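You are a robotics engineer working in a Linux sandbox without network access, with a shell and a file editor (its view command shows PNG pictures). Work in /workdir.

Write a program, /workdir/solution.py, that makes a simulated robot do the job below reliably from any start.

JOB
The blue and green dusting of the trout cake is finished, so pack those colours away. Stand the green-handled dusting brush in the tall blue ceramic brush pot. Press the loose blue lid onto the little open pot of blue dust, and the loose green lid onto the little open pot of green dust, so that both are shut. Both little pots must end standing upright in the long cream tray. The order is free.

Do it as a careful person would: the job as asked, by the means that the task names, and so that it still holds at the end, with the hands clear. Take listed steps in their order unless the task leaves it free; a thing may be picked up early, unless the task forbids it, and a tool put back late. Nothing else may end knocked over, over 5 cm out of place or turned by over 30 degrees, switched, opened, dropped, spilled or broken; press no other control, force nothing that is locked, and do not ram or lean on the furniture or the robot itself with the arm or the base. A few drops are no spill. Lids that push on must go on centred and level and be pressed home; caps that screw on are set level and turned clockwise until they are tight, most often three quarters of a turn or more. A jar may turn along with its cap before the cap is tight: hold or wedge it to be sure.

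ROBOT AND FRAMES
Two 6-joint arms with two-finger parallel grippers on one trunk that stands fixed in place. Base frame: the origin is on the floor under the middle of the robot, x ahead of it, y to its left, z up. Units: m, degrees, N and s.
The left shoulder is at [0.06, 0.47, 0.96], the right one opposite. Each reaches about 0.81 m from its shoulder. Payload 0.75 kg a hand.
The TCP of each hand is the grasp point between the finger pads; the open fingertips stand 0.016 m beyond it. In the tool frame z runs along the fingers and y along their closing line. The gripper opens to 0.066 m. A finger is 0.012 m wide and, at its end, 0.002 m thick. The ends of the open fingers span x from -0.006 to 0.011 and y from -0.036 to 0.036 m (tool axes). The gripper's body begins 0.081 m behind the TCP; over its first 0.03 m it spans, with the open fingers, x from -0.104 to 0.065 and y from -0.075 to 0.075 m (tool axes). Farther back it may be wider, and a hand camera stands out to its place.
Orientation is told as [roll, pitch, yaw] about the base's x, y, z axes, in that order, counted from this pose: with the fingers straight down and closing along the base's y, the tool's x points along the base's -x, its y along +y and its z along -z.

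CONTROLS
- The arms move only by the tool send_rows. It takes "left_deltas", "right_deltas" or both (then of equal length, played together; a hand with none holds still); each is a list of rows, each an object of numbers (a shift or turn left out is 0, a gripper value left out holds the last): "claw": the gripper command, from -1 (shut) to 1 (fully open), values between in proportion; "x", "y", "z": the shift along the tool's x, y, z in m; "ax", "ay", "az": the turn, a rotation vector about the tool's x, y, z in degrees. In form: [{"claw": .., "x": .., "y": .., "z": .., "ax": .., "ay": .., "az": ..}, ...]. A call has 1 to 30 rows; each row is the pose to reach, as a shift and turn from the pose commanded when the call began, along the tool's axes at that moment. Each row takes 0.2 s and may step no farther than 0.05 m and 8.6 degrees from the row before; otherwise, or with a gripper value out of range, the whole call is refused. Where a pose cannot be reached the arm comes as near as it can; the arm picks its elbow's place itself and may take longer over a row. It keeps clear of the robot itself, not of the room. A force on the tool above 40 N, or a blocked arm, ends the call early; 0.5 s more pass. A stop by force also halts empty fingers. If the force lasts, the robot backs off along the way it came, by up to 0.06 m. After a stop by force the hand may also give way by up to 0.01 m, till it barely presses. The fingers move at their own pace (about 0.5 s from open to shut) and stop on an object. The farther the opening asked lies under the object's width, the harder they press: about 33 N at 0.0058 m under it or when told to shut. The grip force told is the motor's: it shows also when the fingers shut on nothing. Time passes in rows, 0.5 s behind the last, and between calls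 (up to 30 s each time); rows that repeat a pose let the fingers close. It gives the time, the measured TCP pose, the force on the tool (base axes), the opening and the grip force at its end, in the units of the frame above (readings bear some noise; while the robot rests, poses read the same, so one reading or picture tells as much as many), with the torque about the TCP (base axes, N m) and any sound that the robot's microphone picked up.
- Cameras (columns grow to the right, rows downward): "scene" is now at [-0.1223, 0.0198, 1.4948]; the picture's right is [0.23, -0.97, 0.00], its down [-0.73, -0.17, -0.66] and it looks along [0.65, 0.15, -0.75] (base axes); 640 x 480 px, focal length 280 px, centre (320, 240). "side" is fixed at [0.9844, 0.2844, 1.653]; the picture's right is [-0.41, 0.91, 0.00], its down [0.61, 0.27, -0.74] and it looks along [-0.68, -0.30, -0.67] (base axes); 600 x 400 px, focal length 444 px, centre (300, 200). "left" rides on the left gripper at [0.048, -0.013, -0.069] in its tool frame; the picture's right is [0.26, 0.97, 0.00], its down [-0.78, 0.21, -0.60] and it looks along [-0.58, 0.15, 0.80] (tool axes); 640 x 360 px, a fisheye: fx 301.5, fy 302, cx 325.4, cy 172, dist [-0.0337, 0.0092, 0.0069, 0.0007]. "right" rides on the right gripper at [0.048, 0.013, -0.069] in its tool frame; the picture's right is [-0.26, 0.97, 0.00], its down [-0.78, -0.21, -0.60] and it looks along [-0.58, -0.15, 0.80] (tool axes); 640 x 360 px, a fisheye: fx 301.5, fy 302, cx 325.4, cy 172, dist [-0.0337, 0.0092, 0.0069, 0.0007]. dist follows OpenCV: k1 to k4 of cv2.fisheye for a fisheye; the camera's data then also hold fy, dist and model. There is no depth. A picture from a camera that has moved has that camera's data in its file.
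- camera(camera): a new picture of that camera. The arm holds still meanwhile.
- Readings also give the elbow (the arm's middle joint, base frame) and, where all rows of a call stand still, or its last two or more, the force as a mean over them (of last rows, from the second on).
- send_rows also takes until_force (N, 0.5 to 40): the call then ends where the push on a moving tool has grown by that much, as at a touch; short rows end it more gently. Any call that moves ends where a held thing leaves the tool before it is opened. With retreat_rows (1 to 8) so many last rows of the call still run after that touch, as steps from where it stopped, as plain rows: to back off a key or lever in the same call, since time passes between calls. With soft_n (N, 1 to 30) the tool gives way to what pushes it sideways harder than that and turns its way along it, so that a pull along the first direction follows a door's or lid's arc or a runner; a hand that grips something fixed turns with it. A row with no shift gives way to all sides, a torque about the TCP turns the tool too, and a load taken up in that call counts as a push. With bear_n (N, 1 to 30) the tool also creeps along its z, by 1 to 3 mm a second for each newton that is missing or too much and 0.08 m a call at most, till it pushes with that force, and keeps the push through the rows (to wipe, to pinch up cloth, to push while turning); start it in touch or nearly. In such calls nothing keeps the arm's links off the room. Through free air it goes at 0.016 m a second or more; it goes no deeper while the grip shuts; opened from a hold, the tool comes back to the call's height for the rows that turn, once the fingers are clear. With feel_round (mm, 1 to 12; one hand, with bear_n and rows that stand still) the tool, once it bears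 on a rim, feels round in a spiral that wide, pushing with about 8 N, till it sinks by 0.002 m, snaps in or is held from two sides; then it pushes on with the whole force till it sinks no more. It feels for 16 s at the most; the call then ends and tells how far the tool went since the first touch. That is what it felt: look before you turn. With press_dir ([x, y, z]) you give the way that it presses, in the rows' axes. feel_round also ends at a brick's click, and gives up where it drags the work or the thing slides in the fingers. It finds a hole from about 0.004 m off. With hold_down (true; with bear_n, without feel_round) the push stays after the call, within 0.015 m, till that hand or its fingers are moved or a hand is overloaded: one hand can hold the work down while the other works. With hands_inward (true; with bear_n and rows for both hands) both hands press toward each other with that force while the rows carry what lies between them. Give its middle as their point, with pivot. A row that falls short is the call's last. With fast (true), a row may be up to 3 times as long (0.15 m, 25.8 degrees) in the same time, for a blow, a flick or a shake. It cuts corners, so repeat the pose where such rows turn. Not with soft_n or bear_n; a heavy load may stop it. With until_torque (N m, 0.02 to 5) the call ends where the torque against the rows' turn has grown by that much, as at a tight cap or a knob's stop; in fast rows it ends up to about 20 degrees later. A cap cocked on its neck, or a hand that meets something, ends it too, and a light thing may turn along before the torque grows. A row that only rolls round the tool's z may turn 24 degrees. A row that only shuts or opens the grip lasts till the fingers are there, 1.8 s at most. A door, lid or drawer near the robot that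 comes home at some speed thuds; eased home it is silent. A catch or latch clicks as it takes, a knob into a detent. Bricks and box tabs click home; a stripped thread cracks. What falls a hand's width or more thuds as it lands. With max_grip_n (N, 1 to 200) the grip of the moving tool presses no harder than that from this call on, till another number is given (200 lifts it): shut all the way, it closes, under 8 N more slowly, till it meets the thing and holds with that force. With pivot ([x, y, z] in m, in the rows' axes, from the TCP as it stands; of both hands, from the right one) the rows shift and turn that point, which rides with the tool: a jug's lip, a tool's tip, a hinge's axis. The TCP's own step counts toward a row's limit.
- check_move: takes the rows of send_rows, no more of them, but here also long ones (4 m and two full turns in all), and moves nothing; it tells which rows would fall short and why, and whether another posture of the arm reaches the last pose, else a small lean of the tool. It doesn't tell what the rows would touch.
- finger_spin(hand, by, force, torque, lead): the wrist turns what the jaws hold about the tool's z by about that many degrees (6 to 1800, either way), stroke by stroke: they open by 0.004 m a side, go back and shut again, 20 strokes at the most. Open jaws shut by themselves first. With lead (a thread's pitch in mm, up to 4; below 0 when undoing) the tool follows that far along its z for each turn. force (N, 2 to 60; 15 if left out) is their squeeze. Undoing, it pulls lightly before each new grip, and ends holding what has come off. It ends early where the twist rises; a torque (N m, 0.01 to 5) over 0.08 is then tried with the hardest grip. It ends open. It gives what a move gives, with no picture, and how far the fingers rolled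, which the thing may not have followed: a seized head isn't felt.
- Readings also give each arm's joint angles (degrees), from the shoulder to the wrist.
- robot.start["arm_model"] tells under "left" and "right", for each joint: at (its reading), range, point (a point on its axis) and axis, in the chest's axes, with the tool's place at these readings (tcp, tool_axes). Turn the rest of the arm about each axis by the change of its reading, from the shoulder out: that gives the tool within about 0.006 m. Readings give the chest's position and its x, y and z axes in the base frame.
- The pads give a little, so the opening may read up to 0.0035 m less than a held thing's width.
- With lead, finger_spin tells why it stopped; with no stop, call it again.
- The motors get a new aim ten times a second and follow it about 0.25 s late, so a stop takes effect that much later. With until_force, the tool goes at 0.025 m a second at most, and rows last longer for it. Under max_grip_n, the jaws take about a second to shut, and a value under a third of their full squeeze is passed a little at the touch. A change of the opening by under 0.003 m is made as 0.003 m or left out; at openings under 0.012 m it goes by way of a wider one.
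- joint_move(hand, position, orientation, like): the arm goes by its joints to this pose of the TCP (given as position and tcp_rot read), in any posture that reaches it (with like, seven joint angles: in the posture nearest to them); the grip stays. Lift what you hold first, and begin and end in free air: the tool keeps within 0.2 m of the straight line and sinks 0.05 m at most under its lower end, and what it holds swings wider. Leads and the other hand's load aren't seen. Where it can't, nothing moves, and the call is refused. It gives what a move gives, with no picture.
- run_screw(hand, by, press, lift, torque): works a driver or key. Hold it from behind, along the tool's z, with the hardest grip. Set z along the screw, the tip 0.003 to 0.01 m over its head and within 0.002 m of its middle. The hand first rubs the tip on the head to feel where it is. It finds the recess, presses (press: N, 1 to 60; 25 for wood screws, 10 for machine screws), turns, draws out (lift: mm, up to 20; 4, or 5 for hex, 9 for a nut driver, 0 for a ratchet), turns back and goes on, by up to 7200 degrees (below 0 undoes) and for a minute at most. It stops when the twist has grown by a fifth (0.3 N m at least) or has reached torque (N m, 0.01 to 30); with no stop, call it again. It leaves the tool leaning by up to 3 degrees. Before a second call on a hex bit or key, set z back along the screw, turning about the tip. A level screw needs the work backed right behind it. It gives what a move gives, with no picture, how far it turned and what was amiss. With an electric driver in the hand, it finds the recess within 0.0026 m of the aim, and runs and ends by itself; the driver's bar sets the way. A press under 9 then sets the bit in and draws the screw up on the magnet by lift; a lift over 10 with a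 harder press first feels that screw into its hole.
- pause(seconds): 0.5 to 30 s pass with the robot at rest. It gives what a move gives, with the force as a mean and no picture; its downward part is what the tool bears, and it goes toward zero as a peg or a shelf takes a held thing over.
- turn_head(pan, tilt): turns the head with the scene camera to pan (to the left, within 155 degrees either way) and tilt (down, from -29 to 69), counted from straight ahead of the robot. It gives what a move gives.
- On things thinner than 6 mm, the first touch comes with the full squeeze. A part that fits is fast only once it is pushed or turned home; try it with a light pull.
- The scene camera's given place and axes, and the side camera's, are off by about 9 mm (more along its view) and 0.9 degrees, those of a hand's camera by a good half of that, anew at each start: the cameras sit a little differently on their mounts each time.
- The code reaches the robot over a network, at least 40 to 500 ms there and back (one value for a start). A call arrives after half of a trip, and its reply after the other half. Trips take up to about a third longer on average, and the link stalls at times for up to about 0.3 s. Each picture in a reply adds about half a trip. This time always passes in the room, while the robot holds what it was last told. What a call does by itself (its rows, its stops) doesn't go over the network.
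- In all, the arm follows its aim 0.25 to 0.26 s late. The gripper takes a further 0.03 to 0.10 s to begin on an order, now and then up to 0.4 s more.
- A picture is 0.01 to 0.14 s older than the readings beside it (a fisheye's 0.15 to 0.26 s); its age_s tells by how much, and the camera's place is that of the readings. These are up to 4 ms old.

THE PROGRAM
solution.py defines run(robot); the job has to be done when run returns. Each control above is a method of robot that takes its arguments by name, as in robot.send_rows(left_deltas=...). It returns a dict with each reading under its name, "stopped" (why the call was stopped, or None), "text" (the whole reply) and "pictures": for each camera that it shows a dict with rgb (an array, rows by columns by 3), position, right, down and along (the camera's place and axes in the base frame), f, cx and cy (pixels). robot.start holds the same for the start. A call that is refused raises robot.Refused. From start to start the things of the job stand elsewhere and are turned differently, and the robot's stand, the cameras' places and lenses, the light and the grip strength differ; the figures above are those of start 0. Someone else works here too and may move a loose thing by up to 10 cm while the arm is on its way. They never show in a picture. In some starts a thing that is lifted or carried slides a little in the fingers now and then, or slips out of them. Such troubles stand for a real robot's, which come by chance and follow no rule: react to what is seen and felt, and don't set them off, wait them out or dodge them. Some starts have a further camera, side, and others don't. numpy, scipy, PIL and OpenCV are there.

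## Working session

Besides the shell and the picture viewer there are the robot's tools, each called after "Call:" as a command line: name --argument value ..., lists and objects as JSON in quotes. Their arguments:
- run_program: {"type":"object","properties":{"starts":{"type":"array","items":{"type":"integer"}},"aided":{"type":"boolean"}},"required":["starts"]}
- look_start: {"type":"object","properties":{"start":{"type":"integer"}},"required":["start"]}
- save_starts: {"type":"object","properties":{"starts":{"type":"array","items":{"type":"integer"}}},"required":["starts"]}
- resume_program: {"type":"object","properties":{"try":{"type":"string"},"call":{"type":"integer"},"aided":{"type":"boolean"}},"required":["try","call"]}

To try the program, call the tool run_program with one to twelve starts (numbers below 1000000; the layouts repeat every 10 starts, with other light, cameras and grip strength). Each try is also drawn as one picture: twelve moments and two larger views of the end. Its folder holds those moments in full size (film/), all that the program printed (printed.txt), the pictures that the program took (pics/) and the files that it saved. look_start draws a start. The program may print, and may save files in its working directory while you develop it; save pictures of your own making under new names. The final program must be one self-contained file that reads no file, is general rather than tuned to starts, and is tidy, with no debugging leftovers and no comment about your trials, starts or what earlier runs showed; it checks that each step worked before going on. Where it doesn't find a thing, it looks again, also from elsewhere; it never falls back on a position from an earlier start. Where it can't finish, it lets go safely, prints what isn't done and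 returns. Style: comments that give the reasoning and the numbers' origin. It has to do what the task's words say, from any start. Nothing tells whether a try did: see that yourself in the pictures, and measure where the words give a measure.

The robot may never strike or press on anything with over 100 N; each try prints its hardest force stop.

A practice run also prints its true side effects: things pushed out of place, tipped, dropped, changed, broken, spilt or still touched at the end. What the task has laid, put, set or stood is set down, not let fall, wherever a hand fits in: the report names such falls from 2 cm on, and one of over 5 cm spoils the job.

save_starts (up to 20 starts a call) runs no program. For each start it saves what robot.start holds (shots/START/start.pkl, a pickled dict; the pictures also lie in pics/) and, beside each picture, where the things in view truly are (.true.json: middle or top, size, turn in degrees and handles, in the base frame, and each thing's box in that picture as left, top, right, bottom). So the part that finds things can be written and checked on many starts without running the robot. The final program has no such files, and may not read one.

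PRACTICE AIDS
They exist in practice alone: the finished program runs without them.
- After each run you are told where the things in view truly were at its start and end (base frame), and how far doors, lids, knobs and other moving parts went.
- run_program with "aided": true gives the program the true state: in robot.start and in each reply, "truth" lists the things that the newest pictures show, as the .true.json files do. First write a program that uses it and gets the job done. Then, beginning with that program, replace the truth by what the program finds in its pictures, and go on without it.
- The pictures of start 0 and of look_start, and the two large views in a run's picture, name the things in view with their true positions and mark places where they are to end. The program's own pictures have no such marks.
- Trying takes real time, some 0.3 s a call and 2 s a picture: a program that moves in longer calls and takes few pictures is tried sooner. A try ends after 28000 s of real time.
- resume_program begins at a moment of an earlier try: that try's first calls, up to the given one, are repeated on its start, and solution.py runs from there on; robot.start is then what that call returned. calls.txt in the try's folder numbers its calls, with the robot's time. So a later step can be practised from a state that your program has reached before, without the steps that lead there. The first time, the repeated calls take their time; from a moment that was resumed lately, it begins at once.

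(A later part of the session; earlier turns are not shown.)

Call:
run_program --starts '[1000,1001,1002,1003,1004,1005,1006,1007,1008,1009,1010,1011]'

```text
start 1000: the program ran to its end; ended at 418 s after 224 calls; force stops 0; side effects: none; picture: runs/044_start1000/film.png
truly, at the start (base frame, m): dusting brush middle [0.377, 0.164, 0.915], turned 2.0 degrees; brush pot middle [0.38, 0.027, 0.961], turned 89.0 degrees; blue dust pot middle [0.619, 0.192, 0.97], turned 56.0 degrees; pot tray top [0.512, 0.162, 0.911], turned -84.0 degrees; green dust pot middle [0.582, 0.278, 0.97], turned 30.0 degrees; pink dust pot middle [0.401, -0.248, 0.923], turned 109.0 degrees; green pot lid middle [0.531, 0.311, 0.959], turned 89.0 degrees; pot tray middle [0.512, 0.162, 0.915], turned -84.0 degrees; work sheet middle [0.481, -0.224, 0.908], its own corners [[0.638, -0.415, 0.909], [0.614, -0.015, 0.909], [0.324, -0.033, 0.908], [0.348, -0.432, 0.908]], 100% lying open; mixing dish middle [0.536, -0.209, 0.915], turned 89.0 degrees; blue pot lid middle [0.641, 0.24, 0.959], turned 89.0 degrees
truly, at the end (base frame, m): dusting brush middle [0.398, 0.018, 1.006], turned -116.0 degrees; brush pot middle [0.38, 0.027, 0.961], turned 89.0 degrees; blue dust pot middle [0.502, 0.154, 0.926], turned 48.0 degrees; pot tray top [0.512, 0.162, 0.911], turned -84.0 degrees; green dust pot middle [0.511, 0.106, 0.926], turned 12.0 degrees; trout cake middle [0.618, 0.427, 0.996], turned 115.0 degrees; pink dust pot middle [0.401, -0.248, 0.923], turned 109.0 degrees; wooden turntable middle [0.583, 0.45, 0.935], turned to 0.5 degrees (shut 0.0, open 360.0); cake board middle [0.63, 0.429, 0.95], turned 115.0 degrees; work sheet middle [0.481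, -0.224, 0.908], its own corners [[0.638, -0.415, 0.909], [0.614, -0.015, 0.909], [0.324, -0.033, 0.908], [0.348, -0.432, 0.908]], 100% lying open; mixing dish middle [0.536, -0.209, 0.915], turned 89.0 degrees
truly, parts that move: wooden turntable turns from 0 (shut) to 360 (open) degrees: -0 at the start, -0.1 to 0.7 on the way, 0.5 at the end
Both pots are shut and stand in the tray; the brush stands in its pot.

start 1001: the program ran to its end; ended at 414 s after 231 calls; force stops 0; side effects: none; picture: runs/044_start1001/film.png
truly, at the start (base frame, m): dusting brush middle [0.365, 0.174, 0.902], turned 9.0 degrees; brush pot middle [0.45, 0.065, 0.948], turned -174.0 degrees; blue dust pot middle [0.602, 0.23, 0.958], turned 63.0 degrees; pot tray top [0.616, 0.185, 0.898], turned 111.0 degrees; green dust pot middle [0.556, 0.311, 0.958], turned 37.0 degrees; green pot lid middle [0.502, 0.338, 0.946], turned 96.0 degrees; pink dust pot middle [0.436, -0.232, 0.91], turned 116.0 degrees; work sheet middle [0.513, -0.199, 0.896], its own corners [[0.691, -0.37, 0.896], [0.621, 0.023, 0.896], [0.336, -0.027, 0.896], [0.405, -0.421, 0.896]], 100% lying open; blue pot lid middle [0.618, 0.28, 0.946], turned 96.0 degrees; trout cake middle [0.574, 0.463, 0.983], turned 121.0 degrees
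truly, at the end (base frame, m): dusting brush middle [0.47, 0.059, 0.993], turned -127.0 degrees; brush pot middle [0.45, 0.065, 0.948], turned -174.0 degrees; blue dust pot middle [0.658, 0.146, 0.914], turned 39.0 degrees; pot tray top [0.616, 0.185, 0.898], turned 111.0 degrees; green dust pot middle [0.622, 0.107, 0.914], turned 22.0 degrees; trout cake middle [0.575, 0.464, 0.983], turned 122.0 degrees; wooden turntable middle [0.537, 0.482, 0.922], turned to 1.0 degrees (shut 0.0, open 360.0); cake board middle [0.586, 0.467, 0.937], turned 122.0 degrees; pink dust pot middle [0.436, -0.232, 0.91], turned 116.0 degrees; work sheet middle [0.513, -0.199, 0.896], its own corners [[0.691, -0.37, 0.896], [0.621, 0.023, 0.896], [0.336, -0.027, 0.896], [0.405, -0.421, 0.896]], 100% lying open
truly, parts that move: wooden turntable turns from 0 (shut) to 360 (open) degrees: -0 at the start, -0 to 1.1 on the way, 1 at the end
Both pots are shut and stand in the tray; the brush stands in its pot.

start 1002: the program ran to its end; ended at 450 s after 225 calls; force stops 0; side effects: none; picture: runs/044_start1002/film.png
truly, at the start (base frame, m): dusting brush middle [0.323, -0.557, 0.913], turned -2.0 degrees; brush pot middle [0.316, -0.694, 0.959], turned 85.0 degrees; blue dust pot middle [0.566, -0.547, 0.969], turned 52.0 degrees; green dust pot middle [0.536, -0.458, 0.969], turned 26.0 degrees; teal pot lid middle [0.392, 0.378, 0.934], turned 85.0 degrees; teal dust pot middle [0.392, 0.378, 0.921], turned 85.0 degrees; white pot lid middle [0.386, 0.299, 0.934], turned 85.0 degrees; green pot lid middle [0.488, -0.422, 0.957], turned 85.0 degrees; white dust pot middle [0.386, 0.299, 0.921], turned 85.0 degrees; yellow pot lid middle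 [0.379, 0.219, 0.934], turned 85.0 degrees; trout cake middle [0.582, -0.312, 0.994], turned 110.0 degrees; yellow dust pot middle [0.379, 0.219, 0.921], turned 85.0 degrees; ramekin middle [0.578, 0.444, 0.929], turned 85.0 degrees; wooden turntable middle [0.549, -0.286, 0.933], turned to -0.0 degrees (shut 0.0, open 360.0); sponge middle [0.578, 0.313, 0.923]; blue pot lid middle [0.591, -0.501, 0.957], turned 85.0 degrees
truly, at the end (base frame, m): dusting brush middle [0.333, -0.705, 1.004], turned -123.0 degrees; brush pot middle [0.316, -0.695, 0.959], turned 86.0 degrees; blue dust pot middle [0.591, -0.681, 0.925], turned 39.0 degrees; green dust pot middle [0.547, -0.652, 0.925], turned 4.0 degrees; teal pot lid middle [0.392, 0.378, 0.934], turned 85.0 degrees; teal dust pot middle [0.392, 0.378, 0.921], turned 85.0 degrees; white pot lid middle [0.386, 0.299, 0.934], turned 85.0 degrees; white dust pot middle [0.386, 0.299, 0.921], turned 85.0 degrees; yellow pot lid middle [0.379, 0.219, 0.934], turned 85.0 degrees; yellow dust pot middle [0.379, 0.219, 0.921], turned 85.0 degrees; trout cake middle [0.582, -0.313, 0.994], turned 109.0 degrees; ramekin middle [0.578, 0.444, 0.929], turned 85.0 degrees; green pot lid middle [0.547, -0.652, 0.938], turned 45.0 degrees; wooden turntable middle [0.549, -0.286, 0.933], turned to -0.9 degrees (shut 0.0, open 360.0); pot tray middle [0.549, -0.624, 0.913], turned 110.0 degrees; cake board middle [0.594, -0.312, 0.948], turned 109.0 degrees
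truly, parts that move: wooden turntable turns from 0 (shut) to 360 (open) degrees: -0 at the start, -0.9 to 0.4 on the way, -0.9 at the end
Both pots are shut and stand in the tray; the brush stands in its pot.

start 1003: the program ran to its end; ended at 447 s after 255 calls; force stops 0; side effects: none; picture: runs/044_start1003/film.png
truly, at the start (base frame, m): dusting brush middle [0.391, 0.134, 0.904], turned 2.0 degrees; brush pot middle [0.392, -0.004, 0.95], turned 89.0 degrees; blue dust pot middle [0.633, 0.158, 0.959], turned 56.0 degrees; pot tray top [0.563, 0.104, 0.9], turned -74.0 degrees; green dust pot middle [0.597, 0.245, 0.959], turned 30.0 degrees; pink dust pot middle [0.41, -0.279, 0.912], turned 109.0 degrees; green pot lid middle [0.547, 0.278, 0.948], turned 89.0 degrees; work sheet middle [0.49, -0.256, 0.897], its own corners [[0.644, -0.449, 0.898], [0.625, -0.049, 0.898], [0.336, -0.063, 0.897], [0.355, -0.462, 0.897]], 100% lying open; pot tray middle [0.563, 0.104, 0.904], turned -74.0 degrees; mixing dish middle [0.545, -0.242, 0.904], turned 89.0 degrees; pink pot lid middle [0.457, -0.155, 0.9], turned 89.0 degrees; blue pot lid middle [0.655, 0.206, 0.948], turned 89.0 degrees; trout cake middle [0.635, 0.393, 0.985], turned 114.0 degrees
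truly, at the end (base frame, m): dusting brush middle [0.412, -0.009, 0.995], turned -118.0 degrees; brush pot middle [0.392, -0.004, 0.95], turned 89.0 degrees; blue dust pot middle [0.543, 0.088, 0.915], turned 46.0 degrees; pot tray top [0.563, 0.104, 0.9], turned -74.0 degrees; green dust pot middle [0.566, 0.035, 0.915], turned 12.0 degrees; pink dust pot middle [0.41, -0.279, 0.912], turned 109.0 degrees; trout cake middle [0.636, 0.394, 0.985], turned 115.0 degrees; wooden turntable middle [0.6, 0.417, 0.924], turned to 1.0 degrees (shut 0.0, open 360.0); work sheet middle [0.49, -0.256, 0.897], its own corners [[0.644, -0.449, 0.898], [0.625, -0.049, 0.898], [0.336, -0.063, 0.897], [0.355, -0.462, 0.897]], 100% lying open; cake board middle [0.647, 0.396, 0.939], turned 115.0 degrees; mixing dish middle [0.545, -0.242, 0.904], turned 89.0 degrees; pink pot lid middle [0.457, -0.155, 0.9], turned 89.0 degrees
truly, parts that move: wooden turntable turns from 0 (shut) to 360 (open) degrees: -0 at the start, -0 to 1.2 on the way, 1 at the end
Both pots are shut and stand in the tray; the brush stands in its pot.

start 1004: the program ran to its end; ended at 458 s after 223 calls; force stops 0; side effects: none; picture: runs/044_start1004/film.png
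truly, at the start (base frame, m): dusting brush middle [0.325, 0.21, 0.899], turned 6.0 degrees; brush pot middle [0.336, 0.073, 0.945], turned 93.0 degrees; blue dust pot middle [0.564, 0.252, 0.955], turned 60.0 degrees; pot tray top [0.515, 0.155, 0.896], turned -161.0 degrees; green dust pot middle [0.522, 0.336, 0.955], turned 34.0 degrees; green pot lid middle [0.47, 0.365, 0.943], turned 93.0 degrees; trout cake middle [0.549, 0.487, 0.98], turned 118.0 degrees; pink dust pot middle [0.374, -0.201, 0.907], turned 113.0 degrees; wooden turntable middle [0.512, 0.508, 0.92], turned to -0.0 degrees (shut 0.0, open 360.0); cake board middle [0.561, 0.489, 0.935], turned 118.0 degrees; blue pot lid middle [0.583, 0.301, 0.943], turned 93.0 degrees; work sheet middle [0.453, -0.171, 0.893], its own corners [[0.621, -0.352, 0.893], [0.572, 0.045, 0.893], [0.285, 0.009, 0.893], [0.334, -0.388, 0.893]], 100% lying open; pot tray middle [0.515, 0.155, 0.9], turned -161.0 degrees
truly, at the end (base frame, m): dusting brush middle [0.357, 0.069, 0.99], turned -111.0 degrees; brush pot middle [0.336, 0.071, 0.945], turned 93.0 degrees; blue dust pot middle [0.528, 0.142, 0.911], turned 48.0 degrees; pot tray top [0.515, 0.155, 0.896], turned -161.0 degrees; green dust pot middle [0.476, 0.14, 0.911], turned 12.0 degrees; trout cake middle [0.549, 0.487, 0.98], turned 118.0 degrees; wooden turntable middle [0.512, 0.508, 0.92], turned to -0.0 degrees (shut 0.0, open 360.0); cake board middle [0.561, 0.489, 0.935], turned 118.0 degrees; pink dust pot middle [0.374, -0.201, 0.907], turned 113.0 degrees; work sheet middle [0.453, -0.171, 0.893], its own corners [[0.621, -0.352, 0.893], [0.572, 0.045, 0.893], [0.285, 0.009, 0.893], [0.334, -0.388, 0.893]], 100% lying open;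 green pot lid middle [0.476, 0.14, 0.924], turned 26.0 degrees
truly, parts that move: wooden turntable turns from 0 (shut) to 360 (open) degrees: -0 at the start, -0.5 to 0.2 on the way, -0 at the end
Both pots are shut and stand in the tray; the brush stands in its pot.

start 1005: the program ran to its end; ended at 490 s after 224 calls; force stops 0; side effects: none; picture: runs/044_start1005/film.png
truly, at the start (base frame, m): dusting brush middle [0.328, 0.214, 0.909], turned 10.0 degrees; brush pot middle [0.348, 0.078, 0.955], turned 97.0 degrees; blue dust pot middle [0.564, 0.272, 0.965], turned 64.0 degrees; pot tray top [0.609, 0.208, 0.905], turned -34.0 degrees; green dust pot middle [0.517, 0.353, 0.965], turned 38.0 degrees; green pot lid middle [0.463, 0.379, 0.953], turned 97.0 degrees; trout cake middle [0.534, 0.505, 0.99], turned 122.0 degrees; blue pot lid middle [0.58, 0.322, 0.953], turned 97.0 degrees; pink dust pot middle [0.404, -0.192, 0.917], turned 117.0 degrees; wooden turntable middle [0.496, 0.524, 0.929], turned to -0.0 degrees (shut 0.0, open 360.0); cake board middle [0.545, 0.508, 0.944], turned 122.0 degrees; work sheet middle [0.48, -0.158, 0.903], its own corners [[0.66, -0.328, 0.903], [0.586, 0.065, 0.903], [0.301, 0.012, 0.902], [0.375, -0.381, 0.903]], 100% lying open; pot tray middle [0.609, 0.208, 0.909], turned -34.0 degrees
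truly, at the end (base frame, m): dusting brush middle [0.369, 0.075, 1.0], turned -104.0 degrees; brush pot middle [0.348, 0.078, 0.955], turned 97.0 degrees; blue dust pot middle [0.603, 0.192, 0.921], turned 59.0 degrees; pot tray top [0.609, 0.207, 0.905], turned -34.0 degrees; green dust pot middle [0.65, 0.181, 0.921], turned 27.0 degrees; trout cake middle [0.534, 0.505, 0.99], turned 122.0 degrees; wooden turntable middle [0.496, 0.524, 0.929], turned to 0.5 degrees (shut 0.0, open 360.0); cake board middle [0.546, 0.509, 0.944], turned 122.0 degrees; pink dust pot middle [0.404, -0.192, 0.917], turned 117.0 degrees
truly, parts that move: wooden turntable turns from 0 (shut) to 360 (open) degrees: -0 at the start, -0 to 1.1 on the way, 0.5 at the end
Both pots are shut and stand in the tray; the brush stands in its pot.

start 1006: the program ran to its end; ended at 398 s after 221 calls; force stops 0; side effects: none; picture: runs/044_start1006/film.png
truly, at the start (base frame, m): dusting brush middle [0.358, 0.155, 0.904], turned 1.0 degrees; brush pot middle [0.358, 0.018, 0.95], turned 89.0 degrees; blue dust pot middle [0.6, 0.178, 0.959], turned 56.0 degrees; pot tray top [0.543, 0.097, 0.9], turned -159.0 degrees; green dust pot middle [0.565, 0.266, 0.959], turned 30.0 degrees; pink dust pot middle [0.375, -0.258, 0.912], turned 109.0 degrees; green pot lid middle [0.515, 0.299, 0.948], turned 89.0 degrees; work sheet middle [0.456, -0.235, 0.897], its own corners [[0.609, -0.428, 0.898], [0.592, -0.029, 0.898], [0.302, -0.041, 0.897], [0.319, -0.441, 0.897]], 100% lying open; pot tray middle [0.543, 0.097, 0.904], turned -159.0 degrees; blue pot lid middle [0.623, 0.226, 0.948], turned 89.0 degrees; mixing dish middle [0.511, -0.221, 0.904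], turned 89.0 degrees; trout cake middle [0.603, 0.414, 0.985], turned 114.0 degrees; pink pot lid middle [0.423, -0.134, 0.9], turned 89.0 degrees; flat brush middle [0.44, -0.084, 0.901], turned -85.0 degrees; wooden turntable middle [0.568, 0.438, 0.924], turned to -0.0 degrees (shut 0.0, open 360.0)
truly, at the end (base frame, m): dusting brush middle [0.378, 0.012, 0.994], turned -103.0 degrees; brush pot middle [0.358, 0.017, 0.95], turned 89.0 degrees; blue dust pot middle [0.524, 0.075, 0.915], turned 44.0 degrees; pot tray top [0.543, 0.097, 0.9], turned -159.0 degrees; green dust pot middle [0.473, 0.089, 0.915], turned 10.0 degrees; trout cake middle [0.603, 0.414, 0.985], turned 115.0 degrees; pink dust pot middle [0.375, -0.258, 0.912], turned 109.0 degrees; wooden turntable middle [0.568, 0.438, 0.924], turned to 1.0 degrees (shut 0.0, open 360.0); work sheet middle [0.456, -0.235, 0.897], its own corners [[0.609, -0.428, 0.898], [0.592, -0.029, 0.898], [0.302, -0.041, 0.897], [0.319, -0.441, 0.897]], 100% lying open; cake board middle [0.615, 0.416, 0.939], turned 115.0 degrees; mixing dish middle [0.511, -0.221, 0.904], turned 89.0 degrees
truly, parts that move: wooden turntable turns from 0 (shut) to 360 (open) degrees: -0 at the start, -0 to 1.2 on the way, 1 at the end
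Both pots are shut and stand in the tray; the brush stands in its pot.

start 1007: the program ran to its end; ended at 429 s after 225 calls; force stops 0; side effects: none; picture: runs/044_start1007/film.png
truly, at the start (base frame, m): dusting brush middle [0.42, 0.216, 0.906], turned 0.0 degrees; brush pot middle [0.418, 0.079, 0.952], turned 87.0 degrees; blue dust pot middle [0.662, 0.235, 0.962], turned 54.0 degrees; pot tray top [0.663, 0.177, 0.902], turned 12.0 degrees; green dust pot middle [0.629, 0.323, 0.962], turned 28.0 degrees; pink dust pot middle [0.43, -0.197, 0.914], turned 107.0 degrees; green pot lid middle [0.579, 0.357, 0.95], turned 87.0 degrees; work sheet middle [0.511, -0.175, 0.9], its own corners [[0.661, -0.372, 0.9], [0.651, 0.028, 0.9], [0.361, 0.021, 0.9], [0.371, -0.379, 0.9]], 100% lying open
truly, at the end (base frame, m): dusting brush middle [0.438, 0.073, 0.997], turned -119.0 degrees; brush pot middle [0.418, 0.078, 0.952], turned 88.0 degrees; blue dust pot middle [0.649, 0.144, 0.918], turned 27.0 degrees; pot tray top [0.663, 0.177, 0.902], turned 12.0 degrees; green dust pot middle [0.601, 0.139, 0.918], turned 61.0 degrees; trout cake middle [0.67, 0.47, 0.987], turned 112.0 degrees; pink dust pot middle [0.43, -0.197, 0.914], turned 107.0 degrees; wooden turntable middle [0.636, 0.495, 0.926], turned to -0.0 degrees (shut 0.0, open 360.0); cake board middle [0.682, 0.472, 0.941], turned 112.0 degrees
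truly, parts that move: wooden turntable turns from 0 (shut) to 360 (open) degrees: -0 at the start, -0.1 to 0.5 on the way, -0 at the end
Both pots are shut and stand in the tray; the brush stands in its pot.

start 1008: the program ran to its end; ended at 1437 s after 739 calls; force stops 0; side effects: brush jar tipped; brush jar was pushed out of place; picture: runs/044_start1008/film.png
truly, at the start (base frame, m): dusting brush middle [0.334, -0.058, 0.898], turned -3.0 degrees; brush pot middle [0.401, -0.177, 0.943], turned -115.0 degrees; blue dust pot middle [0.577, -0.051, 0.953], turned 51.0 degrees; pot tray top [0.592, -0.107, 0.894], turned 157.0 degrees; green dust pot middle [0.548, 0.038, 0.953], turned 25.0 degrees; black pot lid middle [0.394, 0.628, 0.919], turned 84.0 degrees; black dust pot middle [0.394, 0.628, 0.905], turned 84.0 degrees; flat brush middle [0.398, -0.302, 0.895], turned -90.0 degrees; yellow dust pot middle [0.403, 0.718, 0.905], turned 84.0 degrees; pink pot lid middle [0.378, -0.35, 0.894], turned 84.0 degrees; green pot lid middle [0.5, 0.075, 0.942], turned 84.0 degrees; trout cake middle [0.597, 0.183, 0.979], turned 109.0 degrees; water glass middle [0.58, 0.68, 0.929], turned 84.0 degrees; white dust pot middle [0.411, 0.797, 0.905], turned 84.0 degrees; blue pot lid middle [0.603, -0.005, 0.942], turned 84.0 degrees; pot tray middle [0.592, -0.107, 0.898], turned 157.0 degrees
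truly, at the end (base frame, m): dusting brush middle [0.442, -0.125, 0.898], turned 176.0 degrees; brush pot middle [0.391, -0.098, 0.926], turned -153.0 degrees; blue dust pot middle [0.611, -0.133, 0.909], turned 44.0 degrees; pot tray top [0.592, -0.107, 0.894], turned 157.0 degrees; green dust pot middle [0.659, -0.123, 0.909], turned 8.0 degrees; pink dust pot middle [0.321, -0.47, 0.906], turned 104.0 degrees; work sheet middle [0.403, -0.453, 0.891], its own corners [[0.542, -0.657, 0.892], [0.554, -0.257, 0.892], [0.264, -0.249, 0.891], [0.252, -0.649, 0.891]], 100% lying open; pink pot lid middle [0.378, -0.35, 0.894], turned 84.0 degrees; mixing dish middle [0.459, -0.443, 0.898], turned 84.0 degrees; black dust pot middle [0.394, 0.628, 0.905], turned 84.0 degrees; flat brush middle [0.398, -0.302, 0.895], turned -90.0 degrees; yellow dust pot middle [0.403, 0.718, 0.905], turned 84.0 degrees; trout cake middle [0.597, 0.183, 0.979], turned 109.0 degrees; water glass middle [0.58, 0.68, 0.929], turned 84.0 degrees; white dust pot middle [0.411, 0.797, 0.905], turned 84.0 degrees
truly, parts that move: wooden turntable turns from 0 (shut) to 360 (open) degrees: -0 at the start, -1.1 to -0 on the way, -0.8 at the end
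Trouble: the green open pot is not where it was.
Trouble: the blue open pot is not where it was.
Trouble: the brush is not in its pot.
Trouble: the brush pot was not found.
Trouble: the brush pot was not found.
Trouble: the brush pot was not found.
Trouble: the brush pot was not found.
Trouble: the brush pot was not found.
Trouble: the brush was not found.
Trouble: the brush was not found.
Trouble: the brush was not found.
Trouble: the green shut pot was not found.
Trouble: the green shut pot was not found.
Trouble: the green shut pot was not found.
Not done: put the green pot in the tray; stand the brush in its pot.

start 1009: the program ran to its end; ended at 400 s after 222 calls; force stops 0; side effects: none; picture: runs/044_start1009/film.png
truly, at the start (base frame, m): dusting brush middle [0.341, 0.157, 0.899], turned 4.0 degrees; brush pot middle [0.347, 0.019, 0.945], turned 91.0 degrees; blue dust pot middle [0.581, 0.191, 0.955], turned 58.0 degrees; pot tray top [0.53, 0.104, 0.895], turned 79.0 degrees; green dust pot middle [0.542, 0.276, 0.955], turned 32.0 degrees; green pot lid middle [0.491, 0.307, 0.943], turned 91.0 degrees; pink dust pot middle [0.376, -0.255, 0.907], turned 111.0 degrees; work sheet middle [0.456, -0.229, 0.893], its own corners [[0.618, -0.415, 0.893], [0.582, -0.017, 0.893], [0.294, -0.042, 0.892], [0.329, -0.441, 0.893]], 100% lying open; pot tray middle [0.53, 0.104, 0.899], turned 79.0 degrees; blue pot lid middle [0.602, 0.239, 0.943], turned 91.0 degrees; trout cake middle [0.574, 0.426, 0.98], turned 116.0 degrees; mixing dish middle [0.51, -0.213, 0.9], turned 91.0 degrees; wooden turntable middle [0.538, 0.448, 0.919], turned to -0.0 degrees (shut 0.0, open 360.0); pink pot lid middle [0.419, -0.129, 0.895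], turned 91.0 degrees; cake board middle [0.586, 0.428, 0.934], turned 116.0 degrees
truly, at the end (base frame, m): dusting brush middle [0.368, 0.014, 0.99], turned -142.0 degrees; brush pot middle [0.347, 0.017, 0.945], turned 91.0 degrees; blue dust pot middle [0.503, 0.041, 0.911], turned 43.0 degrees; pot tray top [0.53, 0.104, 0.895], turned 79.0 degrees; green dust pot middle [0.544, 0.072, 0.911], turned 21.0 degrees; trout cake middle [0.574, 0.426, 0.98], turned 117.0 degrees; wooden turntable middle [0.538, 0.448, 0.919], turned to 0.8 degrees (shut 0.0, open 360.0); pink dust pot middle [0.376, -0.255, 0.907], turned 111.0 degrees; cake board middle [0.586, 0.429, 0.934], turned 117.0 degrees; work sheet middle [0.456, -0.229, 0.893], its own corners [[0.618, -0.415, 0.893], [0.582, -0.017, 0.893], [0.294, -0.042, 0.892], [0.329, -0.441, 0.893]], 100% lying open; mixing dish middle [0.51, -0.213, 0.9], turned 91.0 degrees
truly, parts that move: wooden turntable turns from 0 (shut) to 360 (open) degrees: -0 at the start, -0 to 1.4 on the way, 0.8 at the end
Both pots are shut and stand in the tray; the brush stands in its pot.

start 1010: the program ran to its end; ended at 450 s after 224 calls; force stops 0; side effects: none; picture: runs/044_start1010/film.png
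truly, at the start (base frame, m): dusting brush middle [0.377, 0.164, 0.909], turned 2.0 degrees; brush pot middle [0.38, 0.027, 0.955], turned 89.0 degrees; blue dust pot middle [0.619, 0.192, 0.965], turned 56.0 degrees; pot tray top [0.512, 0.162, 0.905], turned -84.0 degrees; green dust pot middle [0.582, 0.278, 0.965], turned 30.0 degrees; pink dust pot middle [0.401, -0.248, 0.917], turned 109.0 degrees; green pot lid middle [0.531, 0.311, 0.953], turned 89.0 degrees; pot tray middle [0.512, 0.162, 0.909], turned -84.0 degrees; work sheet middle [0.481, -0.224, 0.903], its own corners [[0.638, -0.415, 0.903], [0.614, -0.015, 0.903], [0.324, -0.033, 0.903], [0.348, -0.432, 0.903]], 100% lying open; mixing dish middle [0.536, -0.209, 0.91], turned 89.0 degrees
truly, at the end (base frame, m): dusting brush middle [0.399, 0.019, 1.0], turned -121.0 degrees; brush pot middle [0.38, 0.026, 0.955], turned 90.0 degrees; blue dust pot middle [0.501, 0.153, 0.921], turned 47.0 degrees; pot tray top [0.512, 0.162, 0.905], turned -84.0 degrees; green dust pot middle [0.519, 0.102, 0.921], turned 13.0 degrees; trout cake middle [0.619, 0.428, 0.99], turned 116.0 degrees; pink dust pot middle [0.401, -0.248, 0.917], turned 109.0 degrees; wooden turntable middle [0.583, 0.45, 0.929], turned to 1.1 degrees (shut 0.0, open 360.0); cake board middle [0.63, 0.43, 0.944], turned 116.0 degrees; work sheet middle [0.481, -0.224, 0.903], its own corners [[0.638, -0.415, 0.903], [0.614, -0.015, 0.903], [0.324, -0.033, 0.903], [0.348, -0.432, 0.903]], 100% lying open; mixing dish middle [0.536, -0.209, 0.91], turned 89.0 degrees
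truly, parts that move: wooden turntable turns from 0 (shut) to 360 (open) degrees: -0 at the start, -0 to 1.3 on the way, 1.1 at the end
Both pots are shut and stand in the tray; the brush stands in its pot.

start 1011: the program ran to its end; ended at 398 s after 224 calls; force stops 0; side effects: none; picture: runs/044_start1011/film.png
truly, at the start (base frame, m): dusting brush middle [0.365, 0.174, 0.897], turned 9.0 degrees; brush pot middle [0.45, 0.065, 0.943], turned -174.0 degrees; blue dust pot middle [0.602, 0.23, 0.953], turned 63.0 degrees; pot tray top [0.616, 0.185, 0.893], turned 111.0 degrees; green dust pot middle [0.556, 0.311, 0.953], turned 37.0 degrees; green pot lid middle [0.502, 0.338, 0.941], turned 96.0 degrees; pink dust pot middle [0.436, -0.232, 0.905], turned 116.0 degrees; trout cake middle [0.574, 0.463, 0.978], turned 121.0 degrees; blue pot lid middle [0.618, 0.28, 0.941], turned 96.0 degrees; wooden turntable middle [0.537, 0.482, 0.917], turned to -0.0 degrees (shut 0.0, open 360.0); cake board middle [0.586, 0.467, 0.932], turned 121.0 degrees; pot tray middle [0.616, 0.185, 0.897], turned 111.0 degrees; work sheet middle [0.513, -0.199, 0.891], its own corners [[0.691, -0.37, 0.891], [0.621, 0.023, 0.891], [0.336, -0.027, 0.89], [0.405, -0.421, 0.891]], 100% lying open
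truly, at the end (base frame, m): dusting brush middle [0.47, 0.061, 0.988], turned -118.0 degrees; brush pot middle [0.45, 0.065, 0.943], turned -174.0 degrees; blue dust pot middle [0.656, 0.148, 0.909], turned 38.0 degrees; pot tray top [0.616, 0.185, 0.893], turned 111.0 degrees; green dust pot middle [0.621, 0.113, 0.909], turned 23.0 degrees; trout cake middle [0.574, 0.464, 0.978], turned 121.0 degrees; wooden turntable middle [0.537, 0.482, 0.917], turned to 0.2 degrees (shut 0.0, open 360.0); cake board middle [0.586, 0.467, 0.932], turned 121.0 degrees; pink dust pot middle [0.436, -0.232, 0.905], turned 116.0 degrees; work sheet middle [0.513, -0.199, 0.891], its own corners [[0.691, -0.37, 0.891], [0.621, 0.023, 0.891], [0.336, -0.027, 0.89], [0.405, -0.421, 0.891]], 100% lying open
truly, parts that move: wooden turntable turns from 0 (shut) to 360 (open) degrees: -0 at the start, -0.5 to 0.6 on the way, 0.2 at the end
Both pots are shut and stand in the tray; the brush stands in its pot.
```

View /workdir/runs/044_start1008/film.png

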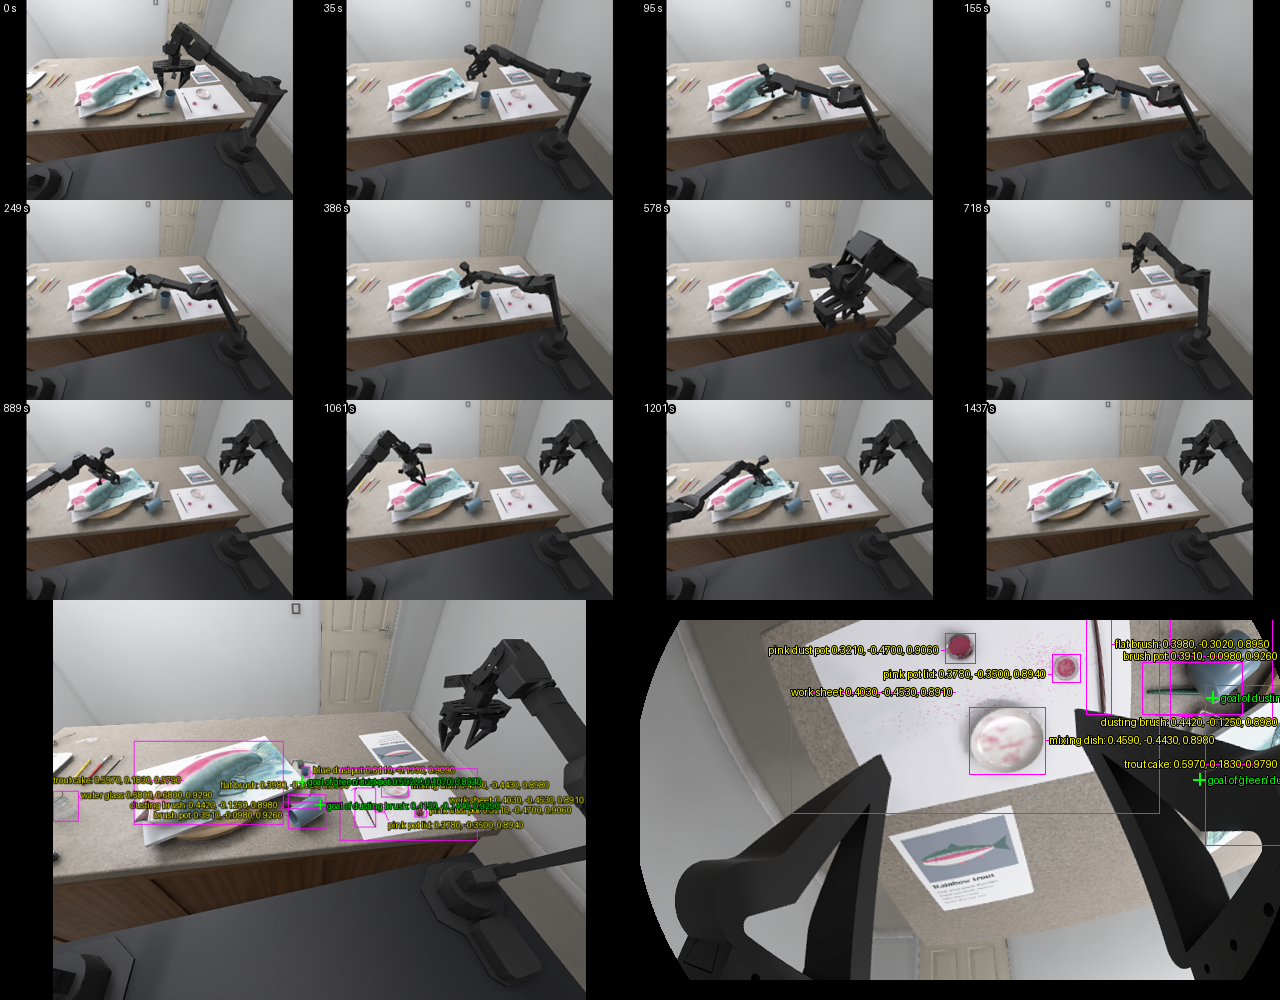

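```bash
cd /workdir && ls runs/044_start1008 runs/044_start1008/film; ls runs/044_start1008/pics | wc -l; head -5 runs/044_start1008/calls.txt | cut -c1-300; grep -n 'scene' runs/044_start1008/calls.txt | cut -c1-200 | head -20; cat dev.py
```

```text
runs/044_start1008:
calls.txt
film
film.png
pics
printed.txt
solution.py

runs/044_start1008/film:
00_0s.png
01_35s.png
02_95s.png
03_155s.png
04_249s.png
05_386s.png
06_578s.png
07_718s.png
08_889s.png
09_1061s.png
10_1201s.png
11_1437s.png
604
1 1.1 s pause
2 1.9 s joint_move
3 3.5 s send_rows
4 4.3 s joint_move
5 7.7 s send_rows


# ---- dev only
import pickle as _pk
_LOG=[]; TAG=['']
_look=Arm.look
def _look2(s):
    o=s.robot.camera(camera=s.side); pic=o['pictures'][s.side]
    class P:
        def camera(_,camera): return o
    r=s.robot; s.robot=P(); v=_look(s); s.robot=r
    import sys; f=sys._getframe(1)
    _LOG.append(dict(tag=TAG[0] or f.f_back.f_code.co_name+'.'+f.f_code.co_name,side=s.side,pic=pic,joints=s.joints,opening=s.opening,offsets=s.offsets.copy(),mount=s.mount.copy(),truth=o.get('truth'),time=s.reply['time'])); v.n=len(_LOG)-1; v.truth=things(o) if o.get('truth') else None
    return v
Arm.look=_look2
def things(o):
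    T={}
    for t in o['truth'] if isinstance(o['truth'],list) else o['truth']['things']: T[t['name']+('_top' if 'top' in t else '')]=t
    return T
def extra(o): return [l for l in o['text'].split('\n') if not l.startswith(('time:','left','right','chest','head'))]
def mm(x): return (np.asarray(x)*1e3).round(1).tolist()
def say(a,t,ref=0): print(t,'t',a.reply['time'],mm((a.tip-ref)@turn(UP,a.towards(a.tip))),'D',np.degrees(a.aim-a.joints).round(1).tolist(),'F',a.force.round(0).tolist(),'w',a.opening,a.reply[a.side+'_finger_force'],*extra(a.reply))
def tsay(a,c):
    if not a.reply.get('truth'): return
    T=things(a.reply); l=T.get(c+' pot lid',{}); p=T.get(c+' dust pot',{})
    if l and p: print('     TRUE lid-pot',mm((np.array(l['centre'])-p['centre'])@turn(UP,a.towards(a.tip))),l.get('tilt'),'pot',p.get('centre'),p.get('tilt'),T.get('wooden turntable',{}).get('now'))
def bsay(a):
    print('     q',np.degrees(a.joints).round())
    if not a.reply.get('truth'): return
    T=things(a.reply); print('     TRUE',T.get('dusting brush'),T.get('brush pot',{}).get('centre'))
def head_view(robot):
    o=robot.camera(camera='scene'); _LOG.append(dict(tag='head',side='scene',pic=o['pictures']['scene'],truth=o.get('truth'))); v=View(o['pictures']['scene']); v.n=len(_LOG)-1; return v
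_out=open('dev.txt','w'); _print=print
def print(*a):
    _print(*a,file=_out,flush=True)
    if str(a[0])[:1].isupper(): _print(*a)
_run=run
def run(robot):
    try: _run(robot)
    finally: _pk.dump((_LOG,{k:v for k,v in robot.start.items() if k!='pictures'}),open('log.pkl','wb'))
```

```bash
cd /workdir && ls runs/044_start1008/pics | grep scene | grep png; awk '$2>430 && $2<600' runs/044_start1008/calls.txt | tr '\n' ';'; echo; ls runs/044_start1008/pics | grep png | sed -n 85,125p | tr '\n' ' '; cat runs/044_start1008/pics/$(ls runs/044_start1008/pics | grep scene | grep json | tail -1)
```

```text
000_scene.png
008_scene.png
010_scene.png
012_scene.png
308_scene.png
319_scene.png
326_scene.png
588_scene.png
618_scene.png
648_scene.png
244 432.1 s send_rows;245 433.5 s send_rows;246 433.6 s camera;247 435.9 s send_rows;248 439.1 s send_rows;249 441.7 s send_rows;250 443.7 s send_rows;251 445.1 s send_rows;252 447.6 s send_rows;253 449.0 s send_rows;254 452.4 s send_rows;255 452.5 s camera;256 455.4 s send_rows;257 455.5 s camera;258 458.3 s send_rows;259 458.4 s camera;260 460.0 s send_rows;261 465.0 s send_rows;262 465.1 s camera;263 468.2 s send_rows;264 468.3 s camera;265 471.4 s send_rows;266 471.5 s camera;267 476.0 s send_rows;268 476.1 s camera;269 484.7 s send_rows;270 484.8 s camera;271 487.7 s send_rows;272 487.8 s camera;273 490.7 s send_rows;274 490.8 s camera;275 493.5 s send_rows;276 500.1 s send_rows;277 502.1 s send_rows;278 502.2 s camera;279 502.4 s camera;280 505.3 s send_rows;281 507.3 s send_rows;282 508.7 s send_rows;283 511.1 s send_rows;284 517.3 s send_rows;285 517.4 s camera;286 521.9 s send_rows;287 523.3 s send_rows;288 526.7 s send_rows;289 533.3 s send_rows;290 535.7 s send_rows;291 535.8 s camera;292 538.9 s send_rows;293 539.0 s camera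;294 542.1 s send_rows;295 542.2 s camera;296 547.8 s send_rows;297 547.9 s camera;298 551.8 s send_rows;299 551.9 s camera;300 555.8 s send_rows;301 555.9 s camera;302 557.0 s joint_move;303 559.3 s send_rows;304 560.5 s send_rows;305 565.9 s send_rows;306 566.0 s camera;307 569.1 s send_rows;308 569.2 s camera;309 572.3 s send_rows;310 572.4 s camera;311 577.9 s send_rows;312 578.0 s camera;313 581.9 s send_rows;314 582.0 s camera;315 585.9 s send_rows;316 586.0 s camera;317 587.2 s joint_move;318 588.4 s send_rows;319 589.6 s send_rows;320 595.0 s send_rows;321 595.1 s camera;322 598.2 s send_rows;323 598.3 s camera;
270_right.png 272_right.png 274_right.png 276_right.png 278_right.png 282_right.png 285_right.png 295_right.png 297_right.png 299_right.png 302_right.png 304_right.png 306_right.png 308_scene.png 310_right.png 312_right.png 314_right.png 319_scene.png 320_right.png 326_scene.png 332_right.png 334_right.png 336_right.png 339_right.png 341_right.png 343_right.png 348_right.png 350_right.png 352_right.png 355_right.png 357_right.png 359_right.png 364_right.png 366_right.png 368_right.png 370_right.png 373_right.png 375_right.png 379_right.png 381_right.png 383_right.png {"position": [-0.119, -0.0201, 1.5], "right": [-0.2224, -0.975, 0.0], "down": [-0.6897, 0.1573, -0.7068], "along": [0.6891, -0.1572, -0.7074], "f": 278.6, "cx": 320.0, "cy": 240.0, "age_s": 0.041}
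```

```bash
cd /workdir && python3 - <<'E'
import cv2,numpy as np
d='runs/044_start1008/pics/'
S=[cv2.resize(cv2.imread(d+n+'_scene.png')[60:330,170:490],None,fx=2,fy=2,interpolation=cv2.INTER_CUBIC) for n in ('308','319','326')]
H=[cv2.imread(d+n+'_right.png') for n in ('304','312','320','332','334','336')]
cv2.imwrite('o.png',np.vstack([np.hstack(S),np.hstack(H[:3]),np.hstack(H[3:])]))
E
grep -n '#dev$' src/g_job.py | cut -c1-220
```

```text
78:        print('take', thing, mm(foot - thing.foot), round(share, 2), 'view', len(_LOG) - 1) #dev
96:        say(arm, 'down', thing.foot) #dev
106:        say(self.arm, 'grip', self.arm.tip) #dev
121:        print('held', mm(self.held), mm((foot - arm.tip) @ arm.axes), round(share, 2), 'lean', round(lean_of(arm.axes)), 'view', views[0].n) #dev
214:        print('over', len(views), 'slide', mm(slide), mm((seated + nudge - arm.tip) @ turn(UP, arm.towards(seated)))) #dev
218:        say(arm, 'seat', seated); tsay(arm, pot.colour) #dev
220:        say(arm, f'push rise {mm(arm.tip[2] - self.taken_from[0][2])}', seated); tsay(arm, pot.colour) #dev
238:                say(self.arm, f'press {newtons}', self.arm.true_pose(joints)[0]) #dev
259:        print('plan', mm(places[best]), mm([plans[best][0], rooms[best]]), [round(np.degrees(np.arccos(-plans[best][1][2, 2])))]) #dev
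293:        say(arm, 'set', pot.foot - at_tray @ self.held); tsay(arm, pot.colour) #dev
306:            print('brush', mm(end), yaw, round(score, 2)) #dev
311:            print('brush', mm(end), yaw, round(score, 2), 'view', views[0].n) #dev
337:        print('plan brush', max(plans, key=lambda plan: plan[0])[:2]) #dev
357:        print('in jar', areas, 'view', views[0].n) #dev
377:        say(arm, 'down', grip) #dev
388:        arm.look(); bsay(arm) #dev
390:        say(arm, 'in', inside); bsay(arm) #dev
413:        print('==', step.__name__, *arguments, self.arm.reply['time']) #dev
452:    print('head jar', mm(jar), round(_, 2)) #dev
455:    print('head blue', mm(blue), round(_, 2)) #dev
457:    print('head green', mm(green), round(_, 2)) #dev
```

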